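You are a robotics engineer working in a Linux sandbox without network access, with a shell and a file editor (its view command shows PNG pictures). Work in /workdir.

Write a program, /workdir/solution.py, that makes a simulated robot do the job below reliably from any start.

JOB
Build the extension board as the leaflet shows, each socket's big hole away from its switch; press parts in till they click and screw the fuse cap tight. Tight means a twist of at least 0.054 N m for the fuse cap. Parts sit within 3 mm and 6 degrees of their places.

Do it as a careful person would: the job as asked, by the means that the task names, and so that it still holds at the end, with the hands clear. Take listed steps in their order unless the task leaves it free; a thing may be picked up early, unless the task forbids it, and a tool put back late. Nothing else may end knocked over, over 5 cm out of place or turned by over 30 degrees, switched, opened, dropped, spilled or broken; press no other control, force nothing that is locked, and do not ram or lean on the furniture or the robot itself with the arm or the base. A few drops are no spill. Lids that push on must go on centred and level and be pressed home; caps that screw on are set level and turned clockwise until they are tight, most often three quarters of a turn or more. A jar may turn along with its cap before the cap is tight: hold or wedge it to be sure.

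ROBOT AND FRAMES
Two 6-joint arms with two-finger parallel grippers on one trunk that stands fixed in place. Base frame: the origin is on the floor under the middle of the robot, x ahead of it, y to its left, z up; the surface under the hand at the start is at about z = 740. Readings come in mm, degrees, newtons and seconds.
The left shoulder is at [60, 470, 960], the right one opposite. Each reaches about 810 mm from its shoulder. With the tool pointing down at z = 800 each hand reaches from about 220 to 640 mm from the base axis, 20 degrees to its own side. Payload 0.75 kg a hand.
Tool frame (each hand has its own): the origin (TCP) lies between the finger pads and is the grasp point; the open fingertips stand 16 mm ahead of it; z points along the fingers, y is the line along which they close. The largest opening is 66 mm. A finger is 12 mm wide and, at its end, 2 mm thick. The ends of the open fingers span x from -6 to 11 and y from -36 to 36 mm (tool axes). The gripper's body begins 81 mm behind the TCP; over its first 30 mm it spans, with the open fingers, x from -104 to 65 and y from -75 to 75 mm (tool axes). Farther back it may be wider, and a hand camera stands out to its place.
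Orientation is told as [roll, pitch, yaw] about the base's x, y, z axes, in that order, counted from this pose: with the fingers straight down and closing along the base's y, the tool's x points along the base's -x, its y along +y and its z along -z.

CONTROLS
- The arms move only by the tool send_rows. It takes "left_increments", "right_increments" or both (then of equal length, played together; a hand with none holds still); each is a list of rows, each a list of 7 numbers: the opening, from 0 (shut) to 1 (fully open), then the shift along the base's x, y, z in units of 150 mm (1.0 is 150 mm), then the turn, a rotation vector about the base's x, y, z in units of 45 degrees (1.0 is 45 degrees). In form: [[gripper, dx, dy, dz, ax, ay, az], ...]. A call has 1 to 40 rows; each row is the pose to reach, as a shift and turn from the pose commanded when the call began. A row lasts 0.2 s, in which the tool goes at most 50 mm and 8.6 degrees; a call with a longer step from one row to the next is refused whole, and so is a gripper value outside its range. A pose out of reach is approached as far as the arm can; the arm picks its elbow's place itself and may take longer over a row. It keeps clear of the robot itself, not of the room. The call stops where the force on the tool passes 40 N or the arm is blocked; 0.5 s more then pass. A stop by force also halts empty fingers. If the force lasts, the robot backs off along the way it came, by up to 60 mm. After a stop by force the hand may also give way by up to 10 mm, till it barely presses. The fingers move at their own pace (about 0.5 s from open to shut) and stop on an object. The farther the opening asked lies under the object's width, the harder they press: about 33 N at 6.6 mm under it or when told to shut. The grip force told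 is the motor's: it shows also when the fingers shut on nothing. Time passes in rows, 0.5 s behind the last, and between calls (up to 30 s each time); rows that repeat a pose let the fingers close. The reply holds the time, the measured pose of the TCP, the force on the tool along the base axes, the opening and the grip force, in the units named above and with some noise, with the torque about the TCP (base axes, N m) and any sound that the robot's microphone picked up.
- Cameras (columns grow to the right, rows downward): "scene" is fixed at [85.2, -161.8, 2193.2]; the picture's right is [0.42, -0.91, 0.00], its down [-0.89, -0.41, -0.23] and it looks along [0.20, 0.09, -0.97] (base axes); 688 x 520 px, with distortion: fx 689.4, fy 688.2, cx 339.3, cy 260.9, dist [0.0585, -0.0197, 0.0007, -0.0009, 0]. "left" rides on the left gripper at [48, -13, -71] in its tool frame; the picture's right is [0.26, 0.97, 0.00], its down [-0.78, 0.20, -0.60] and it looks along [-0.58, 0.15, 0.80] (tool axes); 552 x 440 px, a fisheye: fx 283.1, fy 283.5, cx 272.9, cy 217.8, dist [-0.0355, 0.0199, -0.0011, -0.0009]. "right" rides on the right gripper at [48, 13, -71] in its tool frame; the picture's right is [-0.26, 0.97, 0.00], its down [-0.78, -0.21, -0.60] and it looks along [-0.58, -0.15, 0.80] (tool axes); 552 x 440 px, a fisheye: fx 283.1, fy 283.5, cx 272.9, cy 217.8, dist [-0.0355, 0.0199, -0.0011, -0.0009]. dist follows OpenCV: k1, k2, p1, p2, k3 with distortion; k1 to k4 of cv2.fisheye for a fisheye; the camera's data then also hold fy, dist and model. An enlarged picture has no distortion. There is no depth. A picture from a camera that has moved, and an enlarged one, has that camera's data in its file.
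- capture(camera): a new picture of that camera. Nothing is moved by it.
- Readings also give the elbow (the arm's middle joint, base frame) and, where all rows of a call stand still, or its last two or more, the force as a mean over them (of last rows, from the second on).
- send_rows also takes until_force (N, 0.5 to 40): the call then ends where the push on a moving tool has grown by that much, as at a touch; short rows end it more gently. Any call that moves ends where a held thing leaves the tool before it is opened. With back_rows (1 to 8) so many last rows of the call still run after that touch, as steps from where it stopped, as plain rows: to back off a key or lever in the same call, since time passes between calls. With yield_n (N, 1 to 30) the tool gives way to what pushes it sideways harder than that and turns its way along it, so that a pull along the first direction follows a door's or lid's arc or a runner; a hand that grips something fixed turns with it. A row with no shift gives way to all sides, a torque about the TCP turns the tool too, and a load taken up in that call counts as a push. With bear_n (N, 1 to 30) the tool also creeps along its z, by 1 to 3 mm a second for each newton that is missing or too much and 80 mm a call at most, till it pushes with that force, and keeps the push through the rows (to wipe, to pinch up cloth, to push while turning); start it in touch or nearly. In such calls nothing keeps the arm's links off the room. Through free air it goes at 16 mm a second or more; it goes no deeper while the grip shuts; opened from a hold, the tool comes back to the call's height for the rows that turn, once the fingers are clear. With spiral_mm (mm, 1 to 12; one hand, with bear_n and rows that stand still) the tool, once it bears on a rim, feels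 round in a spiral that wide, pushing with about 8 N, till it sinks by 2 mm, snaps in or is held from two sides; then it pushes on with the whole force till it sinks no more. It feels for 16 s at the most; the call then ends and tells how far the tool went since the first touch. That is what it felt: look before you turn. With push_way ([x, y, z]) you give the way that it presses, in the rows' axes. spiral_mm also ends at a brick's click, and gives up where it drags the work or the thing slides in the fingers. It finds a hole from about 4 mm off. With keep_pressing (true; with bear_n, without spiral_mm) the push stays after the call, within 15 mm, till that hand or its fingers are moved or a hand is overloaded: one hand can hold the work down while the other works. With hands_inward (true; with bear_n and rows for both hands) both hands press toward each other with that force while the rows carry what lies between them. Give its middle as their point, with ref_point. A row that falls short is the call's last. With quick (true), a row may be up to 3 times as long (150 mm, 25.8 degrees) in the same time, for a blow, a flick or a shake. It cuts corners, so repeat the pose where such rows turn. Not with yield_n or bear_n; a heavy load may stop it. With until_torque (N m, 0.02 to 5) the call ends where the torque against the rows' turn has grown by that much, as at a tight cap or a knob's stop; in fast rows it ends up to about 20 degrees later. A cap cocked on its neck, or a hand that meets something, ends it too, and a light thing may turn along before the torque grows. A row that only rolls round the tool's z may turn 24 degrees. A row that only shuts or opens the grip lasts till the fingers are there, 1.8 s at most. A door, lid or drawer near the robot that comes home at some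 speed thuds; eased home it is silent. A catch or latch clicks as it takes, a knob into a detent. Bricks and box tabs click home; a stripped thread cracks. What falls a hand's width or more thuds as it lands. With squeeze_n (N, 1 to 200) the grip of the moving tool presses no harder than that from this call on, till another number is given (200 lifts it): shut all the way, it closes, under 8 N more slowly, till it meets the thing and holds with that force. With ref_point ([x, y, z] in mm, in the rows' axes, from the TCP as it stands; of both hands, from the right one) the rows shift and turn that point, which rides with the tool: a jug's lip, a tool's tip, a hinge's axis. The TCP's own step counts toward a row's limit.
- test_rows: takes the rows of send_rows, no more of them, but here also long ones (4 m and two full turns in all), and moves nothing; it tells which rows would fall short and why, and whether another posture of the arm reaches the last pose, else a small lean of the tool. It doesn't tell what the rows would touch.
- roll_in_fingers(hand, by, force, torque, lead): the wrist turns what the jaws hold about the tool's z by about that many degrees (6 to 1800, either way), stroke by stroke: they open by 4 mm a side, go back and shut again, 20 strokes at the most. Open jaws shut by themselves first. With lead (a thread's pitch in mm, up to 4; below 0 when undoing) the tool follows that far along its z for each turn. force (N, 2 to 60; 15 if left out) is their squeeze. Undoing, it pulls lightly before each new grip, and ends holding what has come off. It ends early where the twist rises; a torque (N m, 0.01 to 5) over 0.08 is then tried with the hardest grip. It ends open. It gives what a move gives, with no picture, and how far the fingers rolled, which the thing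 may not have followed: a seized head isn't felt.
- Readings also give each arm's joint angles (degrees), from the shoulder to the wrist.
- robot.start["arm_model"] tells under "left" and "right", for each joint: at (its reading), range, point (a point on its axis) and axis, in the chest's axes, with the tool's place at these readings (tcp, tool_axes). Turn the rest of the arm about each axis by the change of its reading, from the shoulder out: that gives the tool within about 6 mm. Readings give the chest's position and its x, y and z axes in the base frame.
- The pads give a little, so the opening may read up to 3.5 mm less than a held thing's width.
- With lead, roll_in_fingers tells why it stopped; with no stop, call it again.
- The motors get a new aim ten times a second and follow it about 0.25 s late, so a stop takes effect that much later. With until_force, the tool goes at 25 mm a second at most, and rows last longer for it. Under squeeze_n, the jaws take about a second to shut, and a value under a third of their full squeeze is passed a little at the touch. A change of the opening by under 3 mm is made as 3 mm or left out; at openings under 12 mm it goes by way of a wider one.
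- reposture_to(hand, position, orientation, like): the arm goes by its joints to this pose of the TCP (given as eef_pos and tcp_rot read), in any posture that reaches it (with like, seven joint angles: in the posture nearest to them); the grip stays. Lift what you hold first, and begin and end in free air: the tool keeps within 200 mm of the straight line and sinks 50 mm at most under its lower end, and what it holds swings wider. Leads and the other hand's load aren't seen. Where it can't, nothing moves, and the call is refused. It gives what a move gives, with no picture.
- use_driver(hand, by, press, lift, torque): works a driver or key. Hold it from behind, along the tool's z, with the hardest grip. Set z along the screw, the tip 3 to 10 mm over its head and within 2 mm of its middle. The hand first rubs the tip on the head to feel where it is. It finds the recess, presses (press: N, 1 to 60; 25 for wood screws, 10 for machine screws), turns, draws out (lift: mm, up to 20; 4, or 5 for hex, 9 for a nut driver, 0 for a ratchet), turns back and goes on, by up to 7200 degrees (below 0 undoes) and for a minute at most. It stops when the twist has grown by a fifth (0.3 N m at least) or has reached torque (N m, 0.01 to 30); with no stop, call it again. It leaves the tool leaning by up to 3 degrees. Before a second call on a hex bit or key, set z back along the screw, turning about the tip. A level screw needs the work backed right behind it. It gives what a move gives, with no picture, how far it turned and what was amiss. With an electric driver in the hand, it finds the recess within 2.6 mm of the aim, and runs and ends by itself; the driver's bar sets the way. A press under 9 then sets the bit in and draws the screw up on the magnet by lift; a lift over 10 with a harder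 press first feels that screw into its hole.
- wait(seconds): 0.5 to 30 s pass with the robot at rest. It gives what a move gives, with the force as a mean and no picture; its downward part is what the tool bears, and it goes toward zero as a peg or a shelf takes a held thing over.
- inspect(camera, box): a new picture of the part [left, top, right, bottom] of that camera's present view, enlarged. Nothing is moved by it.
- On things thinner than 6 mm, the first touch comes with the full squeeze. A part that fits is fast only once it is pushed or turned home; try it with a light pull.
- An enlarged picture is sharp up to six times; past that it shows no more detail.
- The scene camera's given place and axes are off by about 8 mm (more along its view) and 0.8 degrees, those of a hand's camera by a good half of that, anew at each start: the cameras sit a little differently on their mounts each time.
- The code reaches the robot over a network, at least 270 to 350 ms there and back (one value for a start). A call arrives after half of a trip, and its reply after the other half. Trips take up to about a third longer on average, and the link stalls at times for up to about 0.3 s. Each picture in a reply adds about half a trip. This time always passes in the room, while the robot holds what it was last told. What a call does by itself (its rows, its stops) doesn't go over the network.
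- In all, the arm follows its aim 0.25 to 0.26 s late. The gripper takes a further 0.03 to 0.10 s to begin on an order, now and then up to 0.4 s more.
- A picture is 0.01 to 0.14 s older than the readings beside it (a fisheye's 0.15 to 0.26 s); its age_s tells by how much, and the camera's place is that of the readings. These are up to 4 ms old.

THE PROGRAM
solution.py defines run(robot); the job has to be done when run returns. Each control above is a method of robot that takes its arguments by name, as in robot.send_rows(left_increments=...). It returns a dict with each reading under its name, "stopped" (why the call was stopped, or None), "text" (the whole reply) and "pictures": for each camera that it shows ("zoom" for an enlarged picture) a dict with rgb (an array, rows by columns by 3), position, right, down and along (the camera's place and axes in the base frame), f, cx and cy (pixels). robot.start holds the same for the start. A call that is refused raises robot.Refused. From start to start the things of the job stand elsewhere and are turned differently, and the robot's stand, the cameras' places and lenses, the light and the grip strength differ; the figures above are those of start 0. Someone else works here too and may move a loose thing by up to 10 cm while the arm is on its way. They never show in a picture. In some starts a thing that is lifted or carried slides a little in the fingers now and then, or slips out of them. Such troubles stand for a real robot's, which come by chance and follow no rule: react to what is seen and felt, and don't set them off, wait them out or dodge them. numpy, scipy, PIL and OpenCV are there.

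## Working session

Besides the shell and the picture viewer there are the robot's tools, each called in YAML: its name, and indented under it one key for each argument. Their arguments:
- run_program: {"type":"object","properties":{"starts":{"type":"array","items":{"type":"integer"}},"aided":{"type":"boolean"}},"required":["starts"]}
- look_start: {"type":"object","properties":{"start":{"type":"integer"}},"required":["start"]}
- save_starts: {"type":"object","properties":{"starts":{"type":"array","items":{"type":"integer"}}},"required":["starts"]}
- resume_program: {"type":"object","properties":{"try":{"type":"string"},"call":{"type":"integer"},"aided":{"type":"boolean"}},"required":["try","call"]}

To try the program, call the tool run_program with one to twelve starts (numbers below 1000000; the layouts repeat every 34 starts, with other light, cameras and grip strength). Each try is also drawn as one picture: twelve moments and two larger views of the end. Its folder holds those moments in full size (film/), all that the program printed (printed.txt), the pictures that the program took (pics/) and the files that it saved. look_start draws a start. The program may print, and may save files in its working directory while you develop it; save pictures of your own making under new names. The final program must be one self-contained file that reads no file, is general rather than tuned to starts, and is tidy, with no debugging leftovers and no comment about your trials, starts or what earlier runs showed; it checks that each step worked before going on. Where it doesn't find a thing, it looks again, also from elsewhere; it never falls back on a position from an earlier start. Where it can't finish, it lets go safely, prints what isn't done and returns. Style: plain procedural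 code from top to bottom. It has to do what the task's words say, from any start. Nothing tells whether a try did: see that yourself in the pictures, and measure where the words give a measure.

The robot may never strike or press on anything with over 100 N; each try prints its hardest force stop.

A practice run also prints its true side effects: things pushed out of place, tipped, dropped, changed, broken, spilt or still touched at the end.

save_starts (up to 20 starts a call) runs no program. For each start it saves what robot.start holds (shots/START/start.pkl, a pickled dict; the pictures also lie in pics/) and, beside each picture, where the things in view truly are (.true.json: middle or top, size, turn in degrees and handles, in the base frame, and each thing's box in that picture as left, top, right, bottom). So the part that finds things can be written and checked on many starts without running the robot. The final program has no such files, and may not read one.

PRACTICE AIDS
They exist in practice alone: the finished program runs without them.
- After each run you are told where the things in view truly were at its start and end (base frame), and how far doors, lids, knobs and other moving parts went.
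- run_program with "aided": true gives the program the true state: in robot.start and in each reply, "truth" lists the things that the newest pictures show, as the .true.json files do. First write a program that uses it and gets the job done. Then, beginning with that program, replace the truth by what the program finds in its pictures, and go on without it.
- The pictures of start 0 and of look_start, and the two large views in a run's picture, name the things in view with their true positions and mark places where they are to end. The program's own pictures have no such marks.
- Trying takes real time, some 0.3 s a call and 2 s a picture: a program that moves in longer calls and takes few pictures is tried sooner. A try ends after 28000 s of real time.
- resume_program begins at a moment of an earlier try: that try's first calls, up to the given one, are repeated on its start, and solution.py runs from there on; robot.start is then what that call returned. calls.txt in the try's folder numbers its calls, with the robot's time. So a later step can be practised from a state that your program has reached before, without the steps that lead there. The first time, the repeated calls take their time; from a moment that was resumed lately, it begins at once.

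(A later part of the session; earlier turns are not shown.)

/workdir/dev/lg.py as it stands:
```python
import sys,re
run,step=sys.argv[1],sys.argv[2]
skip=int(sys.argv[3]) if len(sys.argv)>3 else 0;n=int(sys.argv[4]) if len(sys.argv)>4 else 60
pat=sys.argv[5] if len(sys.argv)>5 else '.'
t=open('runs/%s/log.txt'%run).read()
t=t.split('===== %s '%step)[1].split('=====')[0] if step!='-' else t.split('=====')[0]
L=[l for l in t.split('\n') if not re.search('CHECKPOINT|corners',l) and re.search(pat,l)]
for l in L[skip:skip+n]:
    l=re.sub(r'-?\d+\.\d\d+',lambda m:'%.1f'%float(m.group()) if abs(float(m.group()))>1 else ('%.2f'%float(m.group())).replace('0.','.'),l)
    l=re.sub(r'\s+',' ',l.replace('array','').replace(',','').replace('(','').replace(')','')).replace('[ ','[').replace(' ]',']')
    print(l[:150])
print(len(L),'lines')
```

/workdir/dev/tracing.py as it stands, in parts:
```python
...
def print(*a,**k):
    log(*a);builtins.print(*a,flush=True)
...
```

```bash
cd /workdir; cat dev/m.py; ls runs/074_start76/pics | grep png | tail -150 | tr '\n' ' '; echo; awk '$2>1800 && $2<2150' runs/074_start76/calls.txt | tr '\n' ';'
```

```text
from PIL import Image,ImageDraw
import sys
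run,cols,cell=sys.argv[1],int(sys.argv[2]),int(sys.argv[3])
files=['runs/%s/o%03d.jpg'%(run,int(k)) if k.isdigit() else k for k in sys.argv[4:]]
M=Image.new('RGB',(cols*cell,((len(files)+cols-1)//cols)*cell))
for j,f in enumerate(files):
    im=Image.open(f);im.thumbnail((cell,cell));ImageDraw.Draw(im).text((2,2),f[-8:],fill=(255,255,0));M.paste(im,(j%cols*cell,j//cols*cell))
M.save('v/m.jpg',quality=88)
416_zoom.png 425_zoom.png 426_zoom.png 435_zoom.png 440_zoom.png 442_zoom.png 444_zoom.png 445_zoom.png 455_zoom.png 456_zoom.png 463_zoom.png 468_zoom.png 470_zoom.png 472_zoom.png 482_zoom.png 483_zoom.png 491_zoom.png 498_zoom.png 500_zoom.png 503_zoom.png 513_zoom.png 514_zoom.png 522_zoom.png 529_zoom.png 532_zoom.png 540_zoom.png 547_zoom.png 549_zoom.png 551_zoom.png 562_zoom.png 563_zoom.png 572_zoom.png 578_zoom.png 580_zoom.png 589_zoom.png 594_zoom.png 596_zoom.png 598_zoom.png 607_zoom.png 619_zoom.png 626_zoom.png 628_zoom.png 636_zoom.png 644_zoom.png 646_zoom.png 648_zoom.png 661_zoom.png 670_zoom.png 677_zoom.png 679_zoom.png 687_zoom.png 692_zoom.png 694_zoom.png 696_zoom.png 705_zoom.png 717_zoom.png 723_zoom.png 726_zoom.png 733_zoom.png 743_zoom.png 745_zoom.png 753_zoom.png 760_zoom.png 763_zoom.png 765_zoom.png 776_zoom.png 786_zoom.png 792_zoom.png 794_zoom.png 801_zoom.png 807_zoom.png 809_zoom.png 818_zoom.png 823_zoom.png 826_zoom.png 828_zoom.png 837_zoom.png 840_zoom.png 842_zoom.png 852_zoom.png 861_zoom.png 862_zoom.png 863_zoom.png 864_zoom.png 870_zoom.png 872_zoom.png 873_zoom.png 874_zoom.png 875_zoom.png 883_zoom.png 884_zoom.png 885_zoom.png 886_zoom.png 891_zoom.png 893_zoom.png 894_zoom.png 895_zoom.png 896_zoom.png 899_zoom.png 900_zoom.png 901_zoom.png 902_zoom.png 908_zoom.png 909_zoom.png 910_zoom.png 911_zoom.png 914_zoom.png 915_zoom.png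 916_zoom.png 917_zoom.png 921_zoom.png 922_zoom.png 923_zoom.png 924_zoom.png 931_zoom.png 932_zoom.png 933_zoom.png 934_zoom.png 937_zoom.png 938_zoom.png 939_zoom.png 940_zoom.png 943_zoom.png 944_zoom.png 945_zoom.png 946_zoom.png 954_zoom.png 955_zoom.png 956_zoom.png 957_zoom.png 960_zoom.png 961_zoom.png 962_zoom.png 963_zoom.png 966_zoom.png 967_zoom.png 968_zoom.png 969_zoom.png 976_zoom.png 977_zoom.png 978_zoom.png 979_zoom.png 982_zoom.png 983_zoom.png 984_zoom.png 985_zoom.png 991_zoom.png 992_zoom.png 993_zoom.png 994_zoom.png 
799 1801.1 s send_rows;800 1803.6 s send_rows;801 1805.8 s send_rows;802 1813.3 s send_rows;803 1819.2 s send_rows;804 1819.6 s inspect;805 1820.1 s inspect;806 1820.6 s inspect;807 1821.1 s inspect;808 1824.4 s send_rows;809 1827.1 s send_rows;810 1829.3 s send_rows;811 1831.0 s send_rows;812 1833.5 s send_rows;813 1833.8 s inspect;814 1839.0 s send_rows;815 1839.3 s inspect;816 1839.8 s inspect;817 1840.3 s inspect;818 1840.9 s inspect;819 1843.8 s send_rows;820 1845.9 s send_rows;821 1846.9 s send_rows;822 1848.4 s send_rows;823 1850.6 s send_rows;824 1854.4 s send_rows;825 1858.2 s send_rows;826 1858.5 s inspect;827 1859.0 s inspect;828 1859.5 s inspect;829 1860.0 s inspect;830 1863.7 s send_rows;831 1865.9 s send_rows;832 1867.6 s send_rows;833 1870.0 s send_rows;834 1870.3 s inspect;835 1877.8 s send_rows;836 1878.1 s inspect;837 1878.6 s inspect;838 1879.1 s inspect;839 1879.7 s inspect;840 1883.5 s send_rows;841 1885.3 s send_rows;842 1885.7 s inspect;843 1886.2 s inspect;844 1886.7 s inspect;845 1887.2 s inspect;846 1892.0 s send_rows;847 1894.6 s send_rows;848 1896.0 s send_rows;849 1897.3 s send_rows;850 1898.3 s send_rows;851 1898.7 s inspect;852 1899.2 s inspect;853 1899.7 s inspect;854 1900.2 s inspect;855 1904.1 s send_rows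;856 1906.2 s send_rows;857 1906.5 s inspect;858 1907.1 s inspect;859 1907.6 s inspect;860 1908.1 s inspect;861 1912.0 s send_rows;862 1913.9 s send_rows;863 1914.2 s inspect;864 1914.7 s inspect;865 1915.2 s inspect;866 1915.8 s inspect;867 1920.8 s send_rows;868 1923.5 s send_rows;869 1926.1 s send_rows;870 1927.6 s send_rows;871 1928.8 s send_rows;872 1929.8 s send_rows;873 1930.2 s inspect;874 1930.7 s inspect;875 1931.2 s inspect;876 1931.7 s inspect;877 1935.6 s send_rows;878 1937.8 s send_rows;879 1938.2 s inspect;880 1938.7 s inspect;881 1939.2 s inspect;882 1939.7 s inspect;883 1943.3 s send_rows;884 1945.1 s send_rows;885 1945.7 s inspect;886 1946.2 s inspect;887 1946.7 s inspect;888 1947.2 s inspect;889 1952.2 s send_rows;890 1954.8 s send_rows;891 1957.5 s send_rows;892 1960.1 s send_rows;893 1961.5 s send_rows;894 1962.8 s send_rows;895 1963.8 s send_rows;896 1964.2 s inspect;897 1964.7 s inspect;898 1965.2 s inspect;899 1965.7 s inspect;900 1969.6 s send_rows;901 1971.7 s send_rows;902 1972.1 s inspect;903 1972.6 s inspect;904 1973.1 s inspect;905 1973.6 s inspect;906 1977.5 s send_rows;907 1979.4 s send_rows;908 1979.7 s inspect;909 1980.2 s inspect;910 1980.7 s inspect;911 1981.2 s inspect;912 1986.2 s send_rows;913 1988.9 s send_rows;914 1991.5 s send_rows;915 1993.0 s send_rows;916 1994.2 s send_rows;917 1995.3 s send_rows;918 1995.6 s inspect;919 1996.1 s inspect;920 1996.6 s inspect;921 1997.2 s inspect;922 2001.2 s send_rows;923 2003.3 s send_rows;924 2003.7 s inspect;925 2004.3 s inspect;926 2004.8 s inspect;927 2005.3 s inspect;928 2012.2 s send_rows;929 2014.4 s send_rows;930 2015.5 s reposture_to;931 2019.7 s send_rows;932 2020.0 s inspect;933 2020.5 s inspect;934 2021.0 s inspect;935 2021.5 s inspect;936 2025.2 s send_rows;937 2027.3 s send_rows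;938 2028.5 s send_rows;939 2030.2 s send_rows;940 2032.5 s send_rows;941 2036.0 s send_rows;942 2036.3 s inspect;943 2036.8 s inspect;944 2037.3 s inspect;945 2037.9 s inspect;946 2038.4 s inspect;947 2038.9 s inspect;948 2039.4 s inspect;949 2039.9 s inspect;950 2064.1 s send_rows;951 2064.4 s inspect;952 2064.9 s inspect;953 2080.8 s send_rows;954 2081.3 s inspect;955 2086.1 s send_rows;956 2089.8 s send_rows;957 2090.1 s inspect;958 2093.3 s send_rows;959 2093.7 s inspect;960 2098.7 s send_rows;961 2099.0 s inspect;962 2106.0 s send_rows;963 2109.7 s send_rows;964 2110.0 s inspect;965 2112.8 s send_rows;966 2113.2 s inspect;967 2119.8 s send_rows;968 2124.6 s send_rows;969 2124.9 s inspect;970 2132.1 s send_rows;971 2132.4 s inspect;972 2139.0 s send_rows;973 2143.7 s send_rows;974 2144.0 s inspect;
```

```bash
cd /workdir; cat runs/074_start76/pics/852_zoom.json; echo; ls runs/074_start76/pics | sort -n | grep png | tail -120 | tr '\n' ' '; grep -c inspect runs/074_start76/calls.txt; cat dev/tracing.py; cat dev/dbg.py; cat dev/r_res.py; cat dev/which.py
```

```text
{"position": [476.4, 19.3, 871.9], "right": [-0.9924, -0.1224, -0.0167], "down": [-0.1071, 0.7861, 0.6087], "along": [-0.0613, 0.6058, -0.7932], "f": 327.2, "cx": 224.0, "cy": 434.9, "age_s": 0.212}
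1007_zoom.png 1008_zoom.png 1010_zoom.png 1011_zoom.png 1013_zoom.png 1016_zoom.png 1018_zoom.png 1020_zoom.png 1023_zoom.png 1025_zoom.png 1029_zoom.png 1031_zoom.png 1034_zoom.png 1036_zoom.png 1038_zoom.png 1040_zoom.png 1041_zoom.png 1042_zoom.png 1043_zoom.png 1044_zoom.png 1045_zoom.png 1046_zoom.png 1047_zoom.png 1049_zoom.png 1050_zoom.png 1052_zoom.png 1055_zoom.png 1057_zoom.png 1059_zoom.png 1062_zoom.png 1064_zoom.png 1067_zoom.png 1070_zoom.png 1073_zoom.png 1075_zoom.png 1077_zoom.png 1079_zoom.png 1080_zoom.png 1081_zoom.png 1082_zoom.png 1083_zoom.png 1084_zoom.png 1085_zoom.png 1086_zoom.png 1088_zoom.png 1089_zoom.png 1091_zoom.png 1094_zoom.png 1096_zoom.png 1098_zoom.png 1101_zoom.png 1103_zoom.png 1106_zoom.png 1108_zoom.png 1112_zoom.png 1114_zoom.png 1116_zoom.png 1118_zoom.png 1119_zoom.png 1120_zoom.png 1121_zoom.png 1122_zoom.png 1123_zoom.png 1124_zoom.png 1125_zoom.png 1127_zoom.png 1128_zoom.png 1130_zoom.png 1133_zoom.png 1135_zoom.png 1137_zoom.png 1140_zoom.png 1142_zoom.png 1145_zoom.png 1147_zoom.png 1150_zoom.png 1152_zoom.png 1154_zoom.png 1157_zoom.png 1158_zoom.png 1159_zoom.png 1160_zoom.png 1161_zoom.png 1162_zoom.png 1163_zoom.png 1164_zoom.png 1166_zoom.png 1167_zoom.png 1169_zoom.png 1172_zoom.png 1174_zoom.png 1176_zoom.png 1179_zoom.png 1181_zoom.png 1184_zoom.png 1186_zoom.png 1189_zoom.png 1191_zoom.png 1193_zoom.png 1195_zoom.png 1196_zoom.png 1197_zoom.png 1198_zoom.png 1199_zoom.png 1200_zoom.png 1201_zoom.png 1202_zoom.png 1204_zoom.png 1205_zoom.png 1208_zoom.png 1211_zoom.png 1213_zoom.png 1215_zoom.png 1218_zoom.png 1220_zoom.png 1223_zoom.png 1225_zoom.png 1228_zoom.png 1230_zoom.png 1232_zoom.png 396
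import pickle,time,os,sys
from PIL import Image
np.set_printoptions(precision=2,suppress=True,linewidth=220)
TRACE={'n':0,'world':None}
import builtins
def log(*a,**k):
    with open('log.txt','a') as f: builtins.print(*a,file=f)
def print(*a,**k):
    log(*a);builtins.print(*a,flush=True)
def trace(*a,picture=None,fits=()):
    tag=''
    if picture is not None:
        TRACE['n']+=1;tag='#%d'%TRACE['n']
        im=(255*(picture['rgb']/255.)**.7).astype(np.uint8)
        for r in fits:
            if r is None: continue
            px=project(picture,apply(r['pose'],r['edges']['points']))[0]
            for (u,v),m in zip(px,r['matched']):
                cv2.circle(im,(int(round(u)),int(round(v))),1,(0,255,0) if m>.5 else (255,0,255),-1)
        Image.fromarray(im).save('o%03d.jpg'%TRACE['n'],quality=88)
        pickle.dump({'jpg':cv2.imencode('.jpg',picture['rgb'],[1,96])[1],**{k:v for k,v in picture.items() if k not in('rgb','smooth')},
           'fits':[r and r['pose'] for r in fits],'tag':a[:2],'arms':{h:{k:v for k,v in arm.items() if k!='lens'} for h,arm in TRACE['world']['arms'].items()},
           'things':TRACE['world']['things']},open('p%03d.pkl'%TRACE['n'],'wb'))
    log('[%d]'%TRACE['world']['robot'].calls,*[str(x).replace('np.float64','') for x in a],tag,flush=True)
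KNOWN=('time_s','eef_pos','tcp_rot','wrist_force','mean force','moment','opening','gripper_force','joint angles','elbow','chest position','chest axes','stops so far')
class Counted:
    def __init__(s,robot,calls=0): s.r=robot;s.calls=calls;s.start=robot.start;s.Refused=robot.Refused;s.last=robot.start
    def __getattr__(s,name):
        def f(**k):
            r=getattr(s.r,name)(**k);s.calls+=1;s.last=r
            extra=[l for l in r['text'].split('\n') if l.split(':')[0].replace('left_','').replace('right_','') not in KNOWN and 'joints allow' not in l and name!='inspect']
            if extra: log('[%d] ROBOT'%s.calls,name,' | '.join(extra)[:400])
            return r
        return f
def checkpoint(world,name):
    pickle.dump({**{k:v for k,v in world.items() if k not in('robot','room','table')},'table':np.packbits(world['table']),'calls':world['robot'].calls,'start':{'pictures':{'scene':world['robot'].start['pictures']['scene']}}},open('ck_%s.pkl'%name,'wb'))
    log('CHECKPOINT',name,world['robot'].calls)
def restore(robot,f):
    w=pickle.load(open(f,'rb'));w['robot']=Counted(robot,w['calls']);w['robot'].start=w['start'];TRACE['world']=w
    w['table']=np.unpackbits(w['table']).reshape(MAP_SIZE)>0;w['room']=room_heights(w);take_readings(w,robot.start);return w
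TUNE={}
def off(world,arm,place): 
    P=inv(world['board']['pose']@place)@held_pose(arm);return np.r_[P[:3,3],rotvec(P[:3,:3])]
def cstate(world,arm,place,sg):
    F=FEET[arm['held']['kind']];a,b=F['size'];guide=F['guide']
    M=inv(world['board']['pose']@place)@held_pose(arm);c=np.r_[sg*(a,b)/2,0]
    p=apply(M,c)-c
    return np.r_[(rz(-heading(sg))[:2,:2]@p[:2] if arm['held']['kind'] in ROUND else p[:2]*np.sign(sg))*np.sign(F['spare']),guide-p[2],rotvec(M[:3,:3])]
_scene_tiles=scene_tiles
def scene_tiles(world):
    tiles=_scene_tiles(world)
    if not os.path.exists('tiles.pkl'): pickle.dump([{k:v for k,v in t.items() if k!='smooth'} for t in tiles],open('tiles.pkl','wb'))
    return tiles
def run(robot):
    d,ck,p,calls,step=RESUME
    world=restore(robot,'/workdir/runs/%s/ck_%s.pkl'%(d,ck))
    P=pickle.load(open('/workdir/runs/%s/p%03d.pkl'%(d,p),'rb'))
    world['things']=P['things'];world['board']=next(t for t in P['things'] if t['kind']=='shell')
    for h,a in world['arms'].items(): a.update(P['arms'][h])
    world['robot'].calls=calls
    take_readings(world,robot.start)
    for a in world['arms'].values():
        if a['held']:
            t=a['held'];t['pose'],t['state'],a['held']=held_pose(a),'dropped',None
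        a.update(aim=a['joints'],target=a['joints'],way=np.zeros(6),unsure=True)
    PREP(world)
    t0=time.time();clear_hands(world);remap(world);log('remap took',time.time()-t0)
    for number,(kind,place) in list(enumerate(STEPS))[step:LAST+1]:
        world['step']=number;trace('=====',number,kind)
        if not persist(world,fit_part,kind,place): print('not done',kind);break
        checkpoint(world,'done%d'%number)
    persist(world,withdraw)
RESUME=('065_start51','above18',231,899,18);LAST=18
def PREP(world):
    for t in world['things']:
        if t['kind']=='cap': t.update(state='gone',pose=raised(t['pose'],8),propped=True)
```

```bash
cd /workdir; cat > dev/calls.py <<'E'
# usage: calls.py RUN first last cols cell [every]  -> montage of the inspects between these calls
import sys,glob,os
from PIL import Image,ImageDraw
import numpy as np
run,a,b,cols,cell=sys.argv[1],*map(int,sys.argv[2:6])
calls=[l.split() for l in open('runs/%s/calls.txt'%run) if l.strip() and l.split()[0].isdigit()]
ins=[(int(c[0]),c[1]) for c in calls if c[3]=='inspect']
files=sorted(glob.glob('runs/%s/pics/*_zoom.png'%run),key=lambda f:int(os.path.basename(f).split('_')[0]))
sel=[(c,f) for c,f in zip(ins,files) if a<=c[0]<=b]
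M=Image.new('RGB',(cols*cell,((len(sel)+cols-1)//cols)*cell))
for j,(c,f) in enumerate(sel):
    im=Image.fromarray((255*(np.array(Image.open(f).convert('RGB'))/255.)**.7).astype(np.uint8));im.thumbnail((cell,cell));ImageDraw.Draw(im).text((2,2),'%d %s'%c,fill=(255,255,0));M.paste(im,(j%cols*cell,j//cols*cell))
M.save('v/m.jpg',quality=88);print(len(sel))
E
python3 dev/calls.py 074_start76 826 945 8 240
```

```text
65
```

View /workdir/v/m.jpg

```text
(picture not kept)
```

```bash
cd /workdir; awk '$2>1880 && $2<2200' runs/074_start80/calls.txt | tr '\n' ';' | sed 's/ s send_rows/ R/g; s/ s inspect/ i/g'; cat src/40_looking.py | sed -n 1,110p
```

```text
822 1880.7 R;823 1881.8 R;824 1882.1 i;825 1885.1 R;826 1886.9 R;827 1888.7 R;828 1890.0 R;829 1891.9 R;830 1894.2 R;831 1897.8 R;832 1906.7 R;833 1909.2 R;834 1909.5 i;835 1910.1 i;836 1910.6 i;837 1911.1 i;838 1914.7 R;839 1917.3 R;840 1919.5 R;841 1921.3 R;842 1923.6 R;843 1923.9 i;844 1927.2 R;845 1927.6 i;846 1928.1 i;847 1928.5 i;848 1929.1 i;849 1933.2 R;850 1935.1 R;851 1935.4 i;852 1936.0 i;853 1936.5 i;854 1937.0 i;855 1942.4 R;856 1945.0 R;857 1947.7 R;858 1950.4 R;859 1951.8 R;860 1953.1 R;861 1954.4 R;862 1954.7 i;863 1955.2 i;864 1955.8 i;865 1956.2 i;866 1959.9 R;867 1962.0 R;868 1962.4 i;869 1962.9 i;870 1963.4 i;871 1963.9 i;872 1968.3 R;873 1970.2 R;874 1970.5 i;875 1971.0 i;876 1971.4 i;877 1972.0 i;878 1977.0 R;879 1979.6 R;880 1981.0 R;881 1982.3 R;882 1983.4 R;883 1983.7 i;884 1984.3 i;885 1984.8 i;886 1985.3 i;887 1988.5 R;888 1990.2 R;889 1992.5 R;890 1993.6 s reposture_to;891 1997.2 R;892 1999.5 R;893 2000.5 s reposture_to;894 2005.7 R;895 2006.0 i;896 2006.5 i;897 2007.1 i;898 2007.7 i;899 2011.8 R;900 2013.8 R;901 2014.9 R;902 2016.3 R;903 2018.5 R;904 2023.1 R;905 2023.4 i;906 2023.9 i;907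 2024.5 i;908 2025.0 i;909 2025.5 i;910 2026.0 i;911 2026.5 i;912 2027.0 i;913 2060.3 R;914 2060.7 i;915 2061.2 i;916 2075.9 R;917 2076.2 i;918 2084.7 R;919 2085.1 i;920 2088.7 R;921 2089.0 i;922 2096.0 R;923 2096.3 i;924 2104.7 R;925 2108.6 R;926 2109.1 i;927 2112.1 R;928 2112.4 i;929 2113.0 i;930 2113.5 i;931 2114.1 i;932 2118.4 R;933 2123.2 R;934 2123.5 i;935 2134.8 R;936 2135.1 i;937 2139.5 R;938 2140.0 i;939 2145.4 R;940 2150.4 R;941 2150.7 i;942 2151.2 i;943 2157.2 R;944 2157.6 i;945 2158.2 i;946 2163.0 R;947 2163.4 i;948 2164.0 i;949 2164.5 i;950 2165.0 i;951 2165.4 i;952 2166.0 i;953 2166.5 i;954 2167.0 i;955 2172.2 R;956 2172.6 i;957 2173.1 i;958 2187.2 R;959 2187.5 i;960 2195.6 R;961 2195.9 i;962 2199.5 R;963 2199.8 i;# ---------------------------------------------------------------- pictures

def make_picture(rgb, f, centre, T):
    return {"rgb": rgb, "f": f, "centre": np.asarray(centre, float), "pose": T,
            "smooth": cv2.GaussianBlur(rgb.astype(np.float32), (0, 0), 1.0)}


def enlarge(world, camera, lens, points, largest):
    """Enlarged pictures that hold these points (camera frame), each of so many pixels' width at most."""
    points = points[points[:, 2] > NEAR]
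    if not len(points):
        return []
    slopes = points[:, :2] / points[:, 2:]
    radius = np.linalg.norm(slopes, axis=1, keepdims=True) + 1e-9
    if camera == "scene":
        slopes = slopes * (1 + lens["dist"][0] * np.minimum(radius, 1) ** 2)
    else:
        slopes = slopes * np.arctan(radius) / radius
    pixels = slopes * lens["f"] + (lens["cx"], lens["cy"])
    size = np.array(lens["rgb"].shape[1::-1])
    low, high = np.maximum(pixels.min(0), 0), np.minimum(pixels.max(0), size)
    if (high - low < 12).any():
        return []
    xs, ys = (np.linspace(a, b - 12, int((b - a) / largest) + 2).astype(int).tolist() for a, b in zip(low, high))
    zooms = [world["robot"].inspect(camera=camera, box=[x0, y0, x1 + 12, y1 + 12])["pictures"]["zoom"]
             for x0, x1 in zip(xs, xs[1:]) for y0, y1 in zip(ys, ys[1:])]
    return [make_picture(zoom["rgb"], zoom["f"], (zoom["cx"] - 0.5, zoom["cy"] - 0.5), given_pose(zoom))
            for zoom in zooms]


def lens_matrix(picture):
    (cx, cy), f = picture["centre"], picture["f"]
    return np.array([[f, 0, cx], [0, f, cy], [0, 0, 1]]) @ picture["pose"][:3, :3].T


def joined(pictures, view, size):
    """Pictures that were taken from one place, as another view from there of this width and height."""
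    total, weight = np.zeros((*size[::-1], 3), np.float32), np.zeros(size[::-1], np.float32)
    for picture in pictures:
        H = lens_matrix(view) @ np.linalg.inv(lens_matrix(picture))
        inner = np.pad(np.ones(np.array(picture["rgb"].shape[:2]) - 4, np.uint8), 2)
        share = cv2.warpPerspective(cv2.distanceTransform(inner, cv2.DIST_L1, 3) ** 2, H, size.tolist())
        total += cv2.warpPerspective(picture["rgb"], H, size.tolist()) * share[..., None]
        weight += share
    view = make_picture((total / (weight[..., None] + 1e-6)).astype(np.uint8), view["f"], view["centre"], view["pose"])
    return {**view, "covered": weight > 0.5}


def panorama(pictures):
    """Joins enlarged parts of one camera's view."""
    slopes = np.vstack([([(0, 0), picture["rgb"].shape[1::-1]] - picture["centre"]) / picture["f"]
                        for picture in pictures])
    slopes = np.clip(slopes, -1.7, 1.7)
    f = min(max(picture["f"] for picture in pictures), 1150 / np.ptp(slopes, axis=0).max())
    view = {"f": f, "centre": -slopes.min(0) * f, "pose": pictures[-1]["pose"]}
    return joined(pictures, view, (np.ptp(slopes, axis=0) * f).astype(int))


def hand_picture(world, arm, points, largest=330):
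    pictures = enlarge(world, arm["hand"], arm["lens"], apply(inv(tool_pose(arm) @ arm["camera"]), points), largest)
    if not pictures:
        raise Setback(f"the {arm['hand']} camera doesn't look at the work")
    picture = panorama(pictures) if len(pictures) > 1 else pictures[0]
    read, given = forward(arm["hand"], arm["joints"]), shifted(picture["pose"], -arm["camera shift"])
    creep = (given - read @ arm["camera"])[:3, 3]
    arm["joints"] = backward(arm["hand"], shifted(read, creep))
    picture["mounted"] = inv(forward(arm["hand"], arm["joints"])) @ given
    picture["pose"] = tool_pose(arm) @ arm["lens error"] @ picture["mounted"]
    return picture


def fingers(arm):
    """The fingers as a thing that hides others."""
    return solid(finger_faces(arm["opening"])), tool_pose(arm)


def surroundings(kind, T, margin):
    low, high = bounds(kind)
    return apply(T, box_corners(low - margin, high + margin))


def box_corners(low, high):
    return np.array([(x, y, z) for x in (low[0], high[0]) for y in (low[1], high[1]) for z in (low[2], high[2])])


def top_view(pictures, low, high):
    """Joins pictures that were taken from one place into a view straight down, a pixel to a mm of table."""
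    eye = pictures[0]["pose"][:3, 3]
    view = {"f": eye[2] - TABLE, "centre": (np.array(high) - eye[:2])[::-1],
            "pose": pose(np.array([[0, -1, 0], [-1, 0, 0], [0, 0, -1.0]]), eye)}
    return joined(pictures, view, np.subtract(high, low).astype(int)[::-1])


WORK_LOW, WORK_HIGH = (150, -580), (810, 800)


def scene_tiles(world):
    lens, tiles = world["robot"].start["pictures"]["scene"], []
    xs, ys = np.linspace(WORK_LOW[0], WORK_HIGH[0], 3), np.linspace(WORK_LOW[1], WORK_HIGH[1], 5)
    for x0, x1 in zip(xs, xs[1:]):
        for y0, y1 in zip(ys, ys[1:]):
            corners = box_corners((x0 - 10, y0 - 10, TABLE), (x1 + 10, y1 + 10, TABLE))
            tiles += enlarge(world, "scene", lens, apply(inv(given_pose(lens)), corners), 1000)
    return tiles
```

```bash
cd /workdir; python3 dev/calls.py 074_start80 843 907 8 230
```

```text
32
```

View /workdir/v/m.jpg

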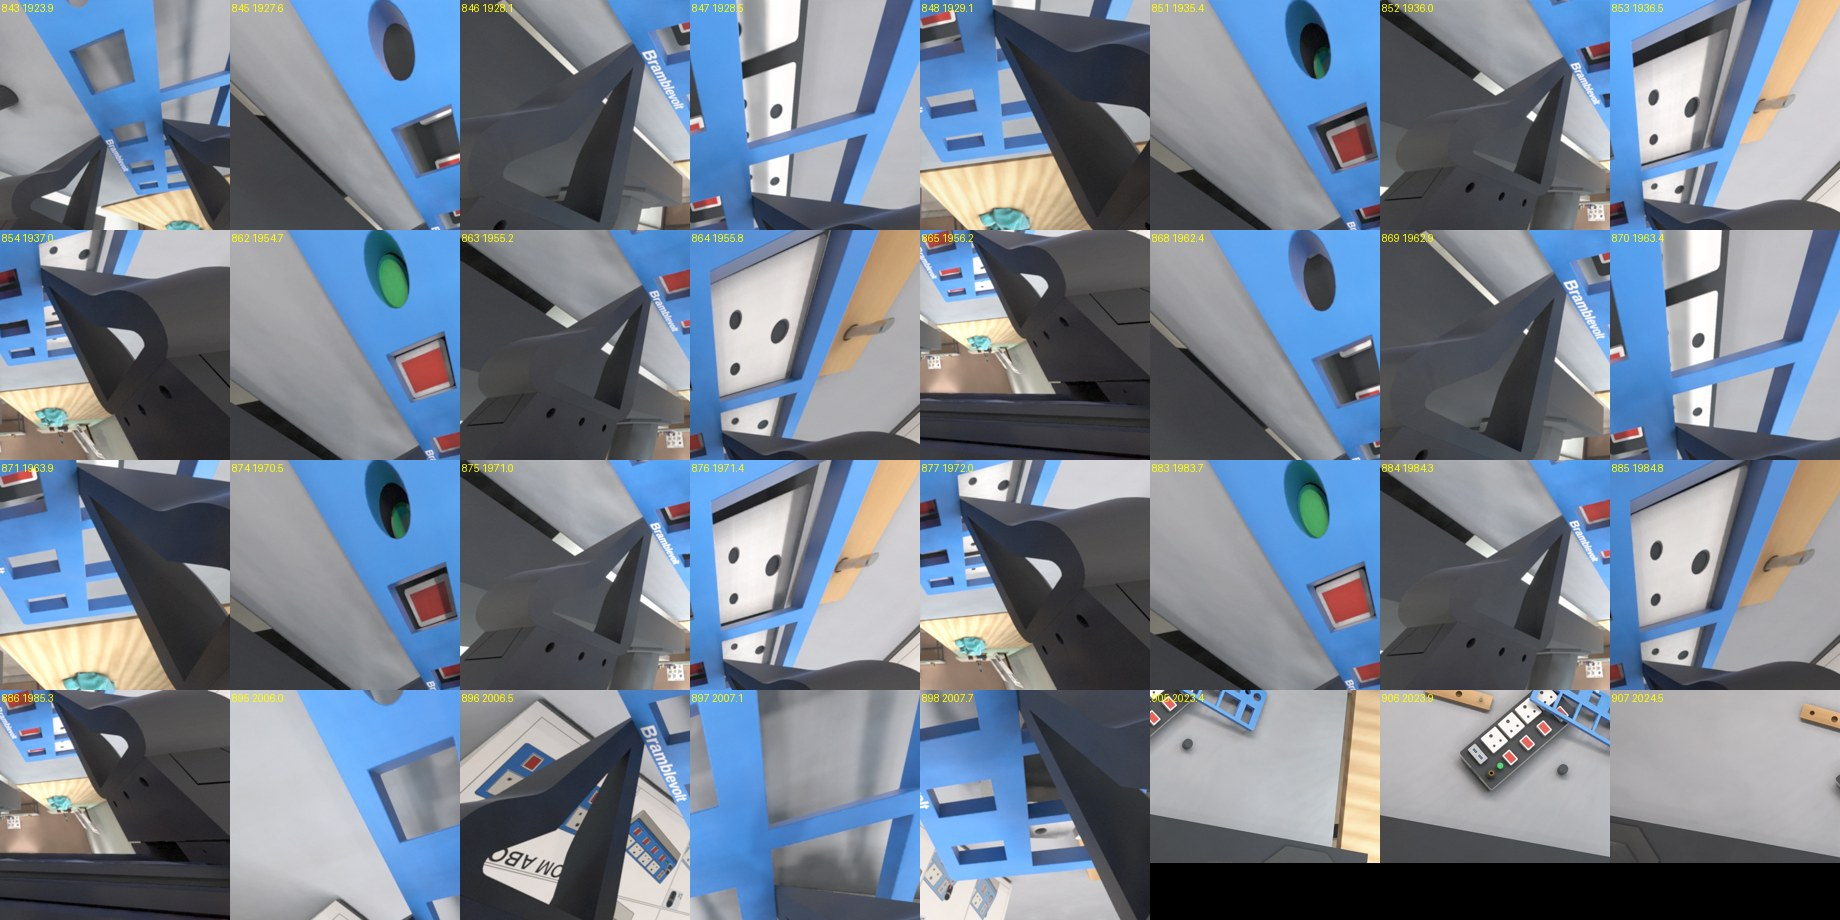

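```bash
cd /workdir; for d in runs/064_start* runs/065_start* runs/071_start*; do echo "== $d"; python3 dev/lg.py $(basename $d) 16 0 400 'in\?|TRIES|Setback|lowered' | cut -c1-130; done 2>&1 | head -170
```

```text
== runs/064_start35
[745] lowered [-.37 .42 8.7 .19 0. .35] 
[749] in? 8.6 [-.13 .12 8.6 -.03 .02 .31] 
[749] TRIES cover 1 
3 lines
== runs/064_start36
[749] lowered [.57 .39 9.8 .03 .04 -.06] 
[753] in? 10.1 [.13 -.04 9.7 -.03 0.2 -.12] 
[753] TRIES cover 1 
3 lines
== runs/064_start37
[815] lowered [-.54 .38 8.1 .35 .13 .21] 
[819] in? 8.1 [-.29 -.24 7.4 .64 .08 0.1] 
[819] TRIES cover 1 
3 lines
== runs/064_start38
[844] lowered [.39 -.41 9.3 .03 .05 .12] 
[848] in? 9.3 [-.11 -.26 8.9 -0.1 .14 -.04] 
[848] TRIES cover 1 
3 lines
== runs/064_start39
[884] lowered [-.32 .36 8.5 -.03 -.17 .17] 
[888] in? 8.7 [-.17 -.25 8.4 -.16 -0.1 .13] 
[888] TRIES cover 1 
3 lines
== runs/064_start42
[942] lowered [.33 .62 9.1 .17 -.19 .04] 
[946] in? 8.7 [.21 .48 8.5 .04 -.07 .06] 
[946] TRIES cover 1 
3 lines
== runs/064_start97
[814] lowered [.87 .45 10.8 .14 -.18 .02] 
[818] in? 10.8 [.32 0.5 9.7 .12 .49 .04] 
[837] lowered [.72 .72 10.9 -.07 -.26 -0.] 
[841] in? 11.1 [.33 .17 9.9 .02 .59 -.04] 
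[858] lowered [0.6 .27 9.4 .25 -.26 .29] 
[862] in? 9.8 [.34 -.08 9.2 .37 -.11 .19] 
[862] TRIES cover 3 
7 lines
== runs/064_start98
[1155] lowered [-.25 -0.3 9.3 .02 0.1 .11] 
[1159] in? 10.8 [-.19 -.07 9.0 -0.1 .83 .29] 
[1176] lowered [0.3 -.07 9.1 .04 0. -.02] 
[1180] in? 10.1 [-.27 -0.2 8.8 -.13 .57 .01] 
[1180] TRIES cover 2 
5 lines
== runs/065_start43
[820] lowered [.26 .46 9.1 .21 -.13 -.23] 
[824] in? 4.3 [-.09 .32 3.6 0.1 -.31 .02] 
[824] TRIES cover 1 
3 lines
== runs/065_start44
[857] lowered [.32 .85 9.4 .24 -.25 0.] 
[861] in? 10.1 [-.04 0.4 9.5 0.3 -.18 .13] 
[861] TRIES cover 1 
3 lines
== runs/065_start45
[797] lowered [.41 .19 10.1 .22 -.14 .04] 
[801] in? 9.9 [-.14 -.11 9.4 .07 -.19 -.05] 
[801] TRIES cover 1 
3 lines
== runs/065_start46
[766] lowered [-.73 .87 11.1 0.1 .18 .03] 
[770] in? 11.6 [-.42 .72 10.8 .21 0.3 .03] 
[789] lowered [.52 .23 9.0 0. -.21 .17] 
[793] in? 9.0 [0.4 .33 8.8 .15 .05 .18] 
[793] TRIES cover 2 
5 lines
== runs/065_start47
[842] lowered [-0.6 .02 10. .06 .21 -.04] 
[846] in? 10.6 [-.25 .34 9.8 -.29 0.3 -.01] 
[866] lowered [-.48 -.68 9.9 -.45 .07 .04] 
[870] in? 12.2 [-.23 -.22 9.2 -.75 1.1 .07] 
[887] lowered [-0.2 -.23 9.7 .14 -.11 -0.] 
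[891] in? 9.9 [-.28 .25 9.7 -.11 .05 -.04] 
[891] TRIES cover 3 
7 lines
== runs/065_start48
Traceback (most recent call last):
  File "/workdir/dev/lg.py", line 6, in <module>
    t=t.split('===== %s '%step)[1].split('=====')[0] if step!='-' else t.split('=====')[0]
      ~~~~~~~~~~~~~~~~~~~~~~~~~^^^
IndexError: list index out of range
== runs/065_start49
Setback: the cover has slipped out of the fingers.
[838] lowered [.07 .97 10.9 .08 .27 .04] 
[842] in? 10.3 [.03 .79 9.6 .21 .25 -.07] 
[842] TRIES cover 1 
4 lines
== runs/065_start51
[824] lowered [-.26 -.26 9.5 .13 -.17 .01] 
[828] in? 10.1 [-.26 -.31 9.5 .22 .21 .04] 
[828] TRIES cover 1 
3 lines
== runs/065_start52
[796] lowered [-.02 -.21 8.4 -.07 .03 .09] 
[800] in? 8.3 [-.11 -.44 7.9 .02 0.2 .07] 
[800] TRIES cover 1 
3 lines
== runs/065_start53
[812] lowered [-.87 1.1 12.3 .34 .36 .05] 
[816] in? 13.3 [-.93 .94 11.9 .61 .42 .09] 
[834] lowered [.08 -.45 9.3 -.03 -.07 -.02] 
[838] in? 9.3 [.29 -.33 9.1 0. .09 .03] 
[838] TRIES cover 2 
5 lines
== runs/065_start54
[946] lowered [-.09 .53 10.3 0. 0.3 .02] 
[950] in? 11.7 [-.37 .61 9.8 -.19 .82 -.05] 
[967] lowered [0.1 .42 9.6 .23 .05 -.03] 
[971] in? 10.7 [-0.1 .47 9.5 .42 .41 -.01] 
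[989] lowered [-1.5 1.5 13.2 .36 0.4 0.2] 
[993] in? 14.4 [-1.5 1.6 13.1 .96 .27 .24] 
[1013] lowered [.39 -.29 10.8 -.36 .02 .05] 
[1017] in? 10.9 [.35 -.19 9.7 -.85 .23 .14] 
[1037] lowered [-.54 .51 12.2 -.18 .14 .05] 
[1041] in? 12.4 [-.71 .76 11.8 0.1 .25 .09] 
Setback: the cover doesn't go in.
[1095] lowered [-.01 -.24 9.8 .01 .08 -.08] 
[1099] in? 10.2 [.13 -.11 9.5 .15 .27 -.19] 
[1099] TRIES cover 1 
14 lines
== runs/065_start55
[785] lowered [-0.5 .67 11.2 .34 -.14 .46] 
[789] in? 11.5 [-.27 .29 10.6 .66 .22 0.3] 
[806] lowered [-.44 .89 10.8 .05 0. .29] 
[810] in? 10.8 [-.48 .22 10.6 -.04 0.1 .29] 
[827] lowered [-.32 .53 11.0 .04 -.09 0.1] 
[831] in? 11.0 [-.58 .13 10.8 -.25 .03 .06] 
[850] lowered [-.28 .85 10.8 .23 -.14 .27] 
[854] in? 10.9 [-.21 0.1 10.7 .04 -0.1 .28] 
[871] lowered [-.26 .72 10.8 .35 -.18 .12] 
[875] in? 10.7 [-.33 -.11 10.4 .25 .07 .15] 
Setback: the cover doesn't go in.
[928] lowered [-.24 .92 10.4 0.2 -.13 .15] 
[932] in? 11.0 [-.26 -.17 10.5 .28 -.12 .14] 
[950] lowered [.37 1.1 10.9 .13 .01 .15] 
[954] in? 10.9 [.43 .61 10.8 0.1 -.01 .02] 
[972] lowered [-.08 .63 10.5 .32 -.07 .15] 
[976] in? 10.6 [-.39 -.02 10.3 .31 0. .07] 
[994] lowered [-.41 .73 10.7 .46 -.14 .12] 
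[998] in? 10.9 [-0.4 .11 10.4 .33 -.11 .09] 
[1015] lowered [-.15 1.2 10.9 .07 -0.2 .14] 
[1019] in? 11.0 [-0.4 .61 10.8 0. -.12 .08] 
Setback: the cover doesn't go in.
[1072] lowered [.31 .89 10.3 .21 -0.1 .21] 
[1076] in? 11.1 [.28 .54 9.9 0.4 -.39 .11] 
[1096] lowered [-.38 0.3 9.7 .04 .24 .04] 
[1100] in? 10.1 [-.24 -.16 9.5 -.11 .21 -.06] 
[1100] TRIES cover 2 
27 lines
== runs/071_start56
[843] lowered [.49 1.5 10.4 .46 -.19 0.2] 
[847] in? 9.5 [.46 -.21 8.5 .86 -.12 .19] 
[847] TRIES cover 1 
3 lines
== runs/071_start58
[857] lowered [.55 0.4 9. -.01 .04 .14] 
[861] in? 8.9 [.08 -.51 8.8 -.12 .02 .12] 
[861] TRIES cover 1 
3 lines
== runs/071_start59
[761] lowered [.02 .38 10.2 .25 -.16 .11] 
[765] in? 10.1 [-.16 -.02 9.8 .21 -.03 0.1] 
[765] TRIES cover 1 
3 lines
== runs/071_start60
[847] lowered [.42 .08 8.5 -.09 -.15 .18] 
[851] in? 8.4 [.39 -0.4 8.3 -.08 -.01 .16] 
[851] TRIES cover 1 
```

```bash
cd /workdir; sed -n 1,135p src/65_planning.py
```

```text
# ---------------------------------------------------------------- choosing grasps
# A part that no hand can take straight to its place is put down on the way, as often as it takes.

# Ways to hold each kind: the part's axis along which the fingers close, the width, the point between
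# the pads, how low and how far to the side of it a fingertip may go, the most tilt, and a cost.
CLOSINGS = {"x": rz(90), "y": np.eye(3), "z": rx(90), "-y": rx(180)}
GRIPS = {
    **{name: [("y", 7.7, (x, 0, z), 5, 99, 45, abs(x) / 25 + (z > 11) * 2)
              for x in (0, -26, 26, -52, 52) for z in (11, 16)]
       + [(line, width, (x, 0, z), low, 99, 30, abs(x) / 100) for x in (-40, 40, -66, 66)
          for line, width, z, low in (("z", 15.3, 7.7, 2.5), ("-y", 12, 2, 7))] for name in RAIL_PLACES},
    "surge guard": [("y", 40, (0, 0, 11), 3.5, 9, 110, 0), ("x", 24, (0, 0, 11), 3.5, 17, 110, 0)],
    "frame": [("y", 20.5, (-4, -6.75, 8.5), 6, 99, 10, 0), ("y", 59.5, (-4, -26.25, 8.5), 3.5, 99, 35, 3.5)]
    + [("x", 15, (x, 16, 8.5), 6, 99, 35, 2) for x in (-30, 22)],
    "charger": [("y", 45, (0, 0, 24), 4.5, 8, 180, 0), ("x", 22, (0, 0, 24), 4.5, 19, 180, 0.5),
                ("z", 28, (0, 0, 14), 99, 6, 135, 2)],
    "socket": [("y", 45, (0, 0, 24), 4.5, 19, 180, 0), ("x", 44, (0, 0, 24), 4.5, 19, 180, 0)],
    "switch": [("y", 30, (0, 0, 24), 4.5, 8, 180, 0), ("x", 22, (0, 0, 24), 4.5, 12, 180, 0),
               ("z", 29, (0, 0, 14.5), 99, 6, 135, 2)],
    "holder": [("y", 19.6, (0, 0, 24), 4.5, 7, 120, 0), ("z", 36, (0, 0, 18), 99, 5, 135, 3)],
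    "lamp": [("y", 14, (0, 0, 24.5), 5, 4.7, 180, 0), ("z", 30, (0, 0, 15), 99, 4, 135, 3)],
    "cover": [("y", 56.8, (-4, -27.6, 8), 5, 99, 35, 0), ("y", 15.1, (-4, -6.75, 8), 4.5, 99, 20, 1)]
    + [("x", 6.6, (x, 14, 8), 5, 99, 35, 3) for x in (-30, 22)],
    "fuse": [("y", 6, (0, 0, 26), 7, 1.8, 110, 0)],
    "cap": [("y", 22.3, (0, 0, 14), 7, 9, 180, 0)],
}

# How far the tool should lean on a round part that is put in, with the camera higher and lower, and the cost of
# leaning farther: the camera has to see the part's foot, and the wrist has to turn the cap about its axis.
LEANS = {"holder": (-16, 16, 12), "lamp": (-16, 16, 12), "fuse": (-11, 41, 12), "cap": (-1, 1, np.inf)}


def grasps_of(kind):
    """Poses of the tool in the part's frame, with each one's width and cost."""
    poses, widths, costs = [], [], []
    for line, width, point, low, side, most, cost in GRIPS[kind]:
        for tilt in np.arange(-most, most + 1, 5):
            for flip in (0, 180) if line != "z" or abs(tilt) >= 45 or kind in RAIL_PLACES else ():
                R = ry(tilt) @ rz(flip) @ DOWN
                T = pose(R, -R @ (0 if kind == "cap" else 2.0, 0, 9))
                tips = apply(T, TIP_POINTS[TIP_POINTS[:, 2] > 7])
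                way = -np.sign(tilt) * (20 < abs(tilt) < 160)
                high = 99 if line == "z" else bounds(kind)[1][2] - point[2] - 1.5
                lift = max(-low - tips[:, 2].min(), 0) if abs(tilt) < 115 else min(high - tips[:, 2].max(), 0)
                T = shifted(T, (-way * max((way * tips[:, 0]).max() - side, 0), 0, lift))
                poses.append(pose(CLOSINGS[line], point) @ T)
                widths.append(width)
                costs.append(cost)
    return {"poses": np.array(poses), "widths": np.array(widths), "costs": np.array(costs)}


GRASPS = {kind: grasps_of(kind) for kind in GRIPS}


def equivalents(kind, T):
    """The poses of a part that can't be told from this one."""
    if kind in ROUND and abs(T[2, 2]) > 0.7:
        return T @ pose(rz(np.arange(0, 360, 15)))
    if kind in ROUND:
        return pose(rz(heading(T[:3, 2])) @ ry(np.arccos(T[2, 2]) / DEG), T[:3, 3])[None]
    return T @ pose(rz([0] if kind in ("socket", "frame", "cover") else [0, 180]))


def tool_costs(arm, maps, tools, openings, inserting=False):
    """The cost of coming down to each of these poses of the tool; infinite where the hand can't."""
    costs = np.full(len(tools), np.inf)
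    index = np.flatnonzero(tools[:, 2, 2] < -np.cos(58 * DEG))
    q = joints_for(arm, tools[index])
    index, q = index[leeway(q) > 2], q[leeway(q) > 2]
    above = joints_for(arm, raised(tools[index], HOVER))
    room = np.minimum(leeway(q), leeway(above))
    fine = (room > 2) & (np.abs(above - q).max(1) < 30)
    index, q, room = index[fine], q[fine], room[fine]
    tilt = np.arccos(np.minimum(-tools[index, 2, 2], 1)) / DEG
    costs[index] = (tilt / 35) ** 2 + np.maximum(1 - room / 12, 0) ** 2 * 3 + np.maximum(1 - q[:, 4] / 35, 0) * 4
    if inserting:
        eye = apply(tools[index], arm["camera"][None, :3, 3])[:, 0] - tools[index, :3, 3]
        costs[index] += np.maximum(0.65 - eye[:, 2] / np.linalg.norm(eye, axis=1), 0) * 12
        costs[index] += np.maximum(tilt - 35, 0) / 4
    for opening in np.unique(openings):
        some = index[openings[index] == opening]
        points = np.vstack([opened(ROOT_POINTS, opening), BODY_POINTS])
        tips = clearances(maps[:2], tools[some], opened(TIP_POINTS, opening))
        body = clearances(maps[1:], tools[some], points)
        close = tools[some, 0, 3] < 360
        for margin, cost in ((7, 2), (0, np.inf)):
            costs[some[close][near_stand(arm, q[openings[index] == opening][close], points, margin)]] += cost
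        costs[some] += np.where((tips[0] < 1) | (body[0] < 4), np.inf,
                                1.5 * (tips[1] < 1) + 3 * np.clip(1 - body[1] / 15, 0, 1))
    return costs


def options(world, maps, kind, poses, spare, inserting=False):
    """For each of these poses, the cost of each grasp of each hand, and the equivalent pose that has it."""
    variants = [equivalents(kind, T) for T in poses]
    ends = np.cumsum([len(group) for group in variants])[:-1]
    tools = (np.vstack(variants)[:, None] @ GRASPS[kind]["poses"]).reshape(-1, 4, 4)
    openings = np.minimum(GRASPS[kind]["widths"] + 2 * spare, FULL_OPENING)
    costs = [tool_costs(arm, maps, tools, np.resize(openings, len(tools)), inserting) for arm in world["arms"].values()]
    groups = np.split(np.hstack([cost.reshape(-1, len(openings)) for cost in costs]), ends)
    return (np.array([group.min(0) for group in groups]),
            [group[cost.argmin(0)] for group, cost in zip(variants, groups)])


def usual_rests(kind):
    return [resting(kind, rest) for rest in RESTS[kind][:2 if kind in ("switch", "charger", "holder", "lamp") else 1]]


def stopovers(world, maps, kind, count, rests):
    """Free poses on the table at which a part could be put down, in these ways of resting."""
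    rng, rests = np.random.default_rng(world["moves"]), np.array(rests)
    spots = rng.uniform((230, -350, TABLE), (620, 480, TABLE), (40000, 3))
    spots[::2] = rng.uniform((230, -130, TABLE), (480, 130, TABLE), (20000, 3))
    poses = pose(rz(rng.uniform(0, 360, len(spots))), spots)
    poses = poses @ rests[rng.integers(len(rests), size=len(spots))]
    blocked = np.where((maps[2] > TABLE + 1) | ~world["table"], 1e4, 0).astype(np.float32)
    poses = poses[clearances([blocked], poses, apply(np.eye(4), [middle(kind)]))[0] > 0]
    return poses[clearances([blocked], poses, body_points(kind, 16))[0] > 0][:count]


def plan_move(world, thing, goal):
    """The next move of a part on its way to the goal; None if there is no way."""
    kind, maps = thing["kind"], relief(world, [thing])
    grasps = GRASPS[kind]
    extra = np.tile(grasps["costs"], 2)
    (start,), (starts,) = options(world, maps, kind, [thing["pose"]], 5)
    (end,), (ends,) = options(world, maps, kind, [goal], 2.5, inserting=True)
    lean = np.tile(heading(-grasps["poses"][:, 2, [2, 0]]), 2)
    least, most, penalty = LEANS.get(kind, (0, 0, 0))
    end = end + np.where((least <= lean) & (lean <= most), 0, penalty)
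    for arm, costs, seats in zip(world["arms"].values(), end.reshape(2, -1), ends.reshape(2, -1, 1, 1, 4, 4)):
        room = leeway(joints_for(arm, seats @ tilted_poses(kind) @ grasps["poses"][:, None, None])).min(2)
        costs += np.clip(10 - room.max(1), 0, 12) + (room < 6).mean(1) * 2
    total, target, final = start + end + extra + 20 * (kind in ROUND and thing.get("propped", 0)), ends, True
    if total.min() > 5:
```

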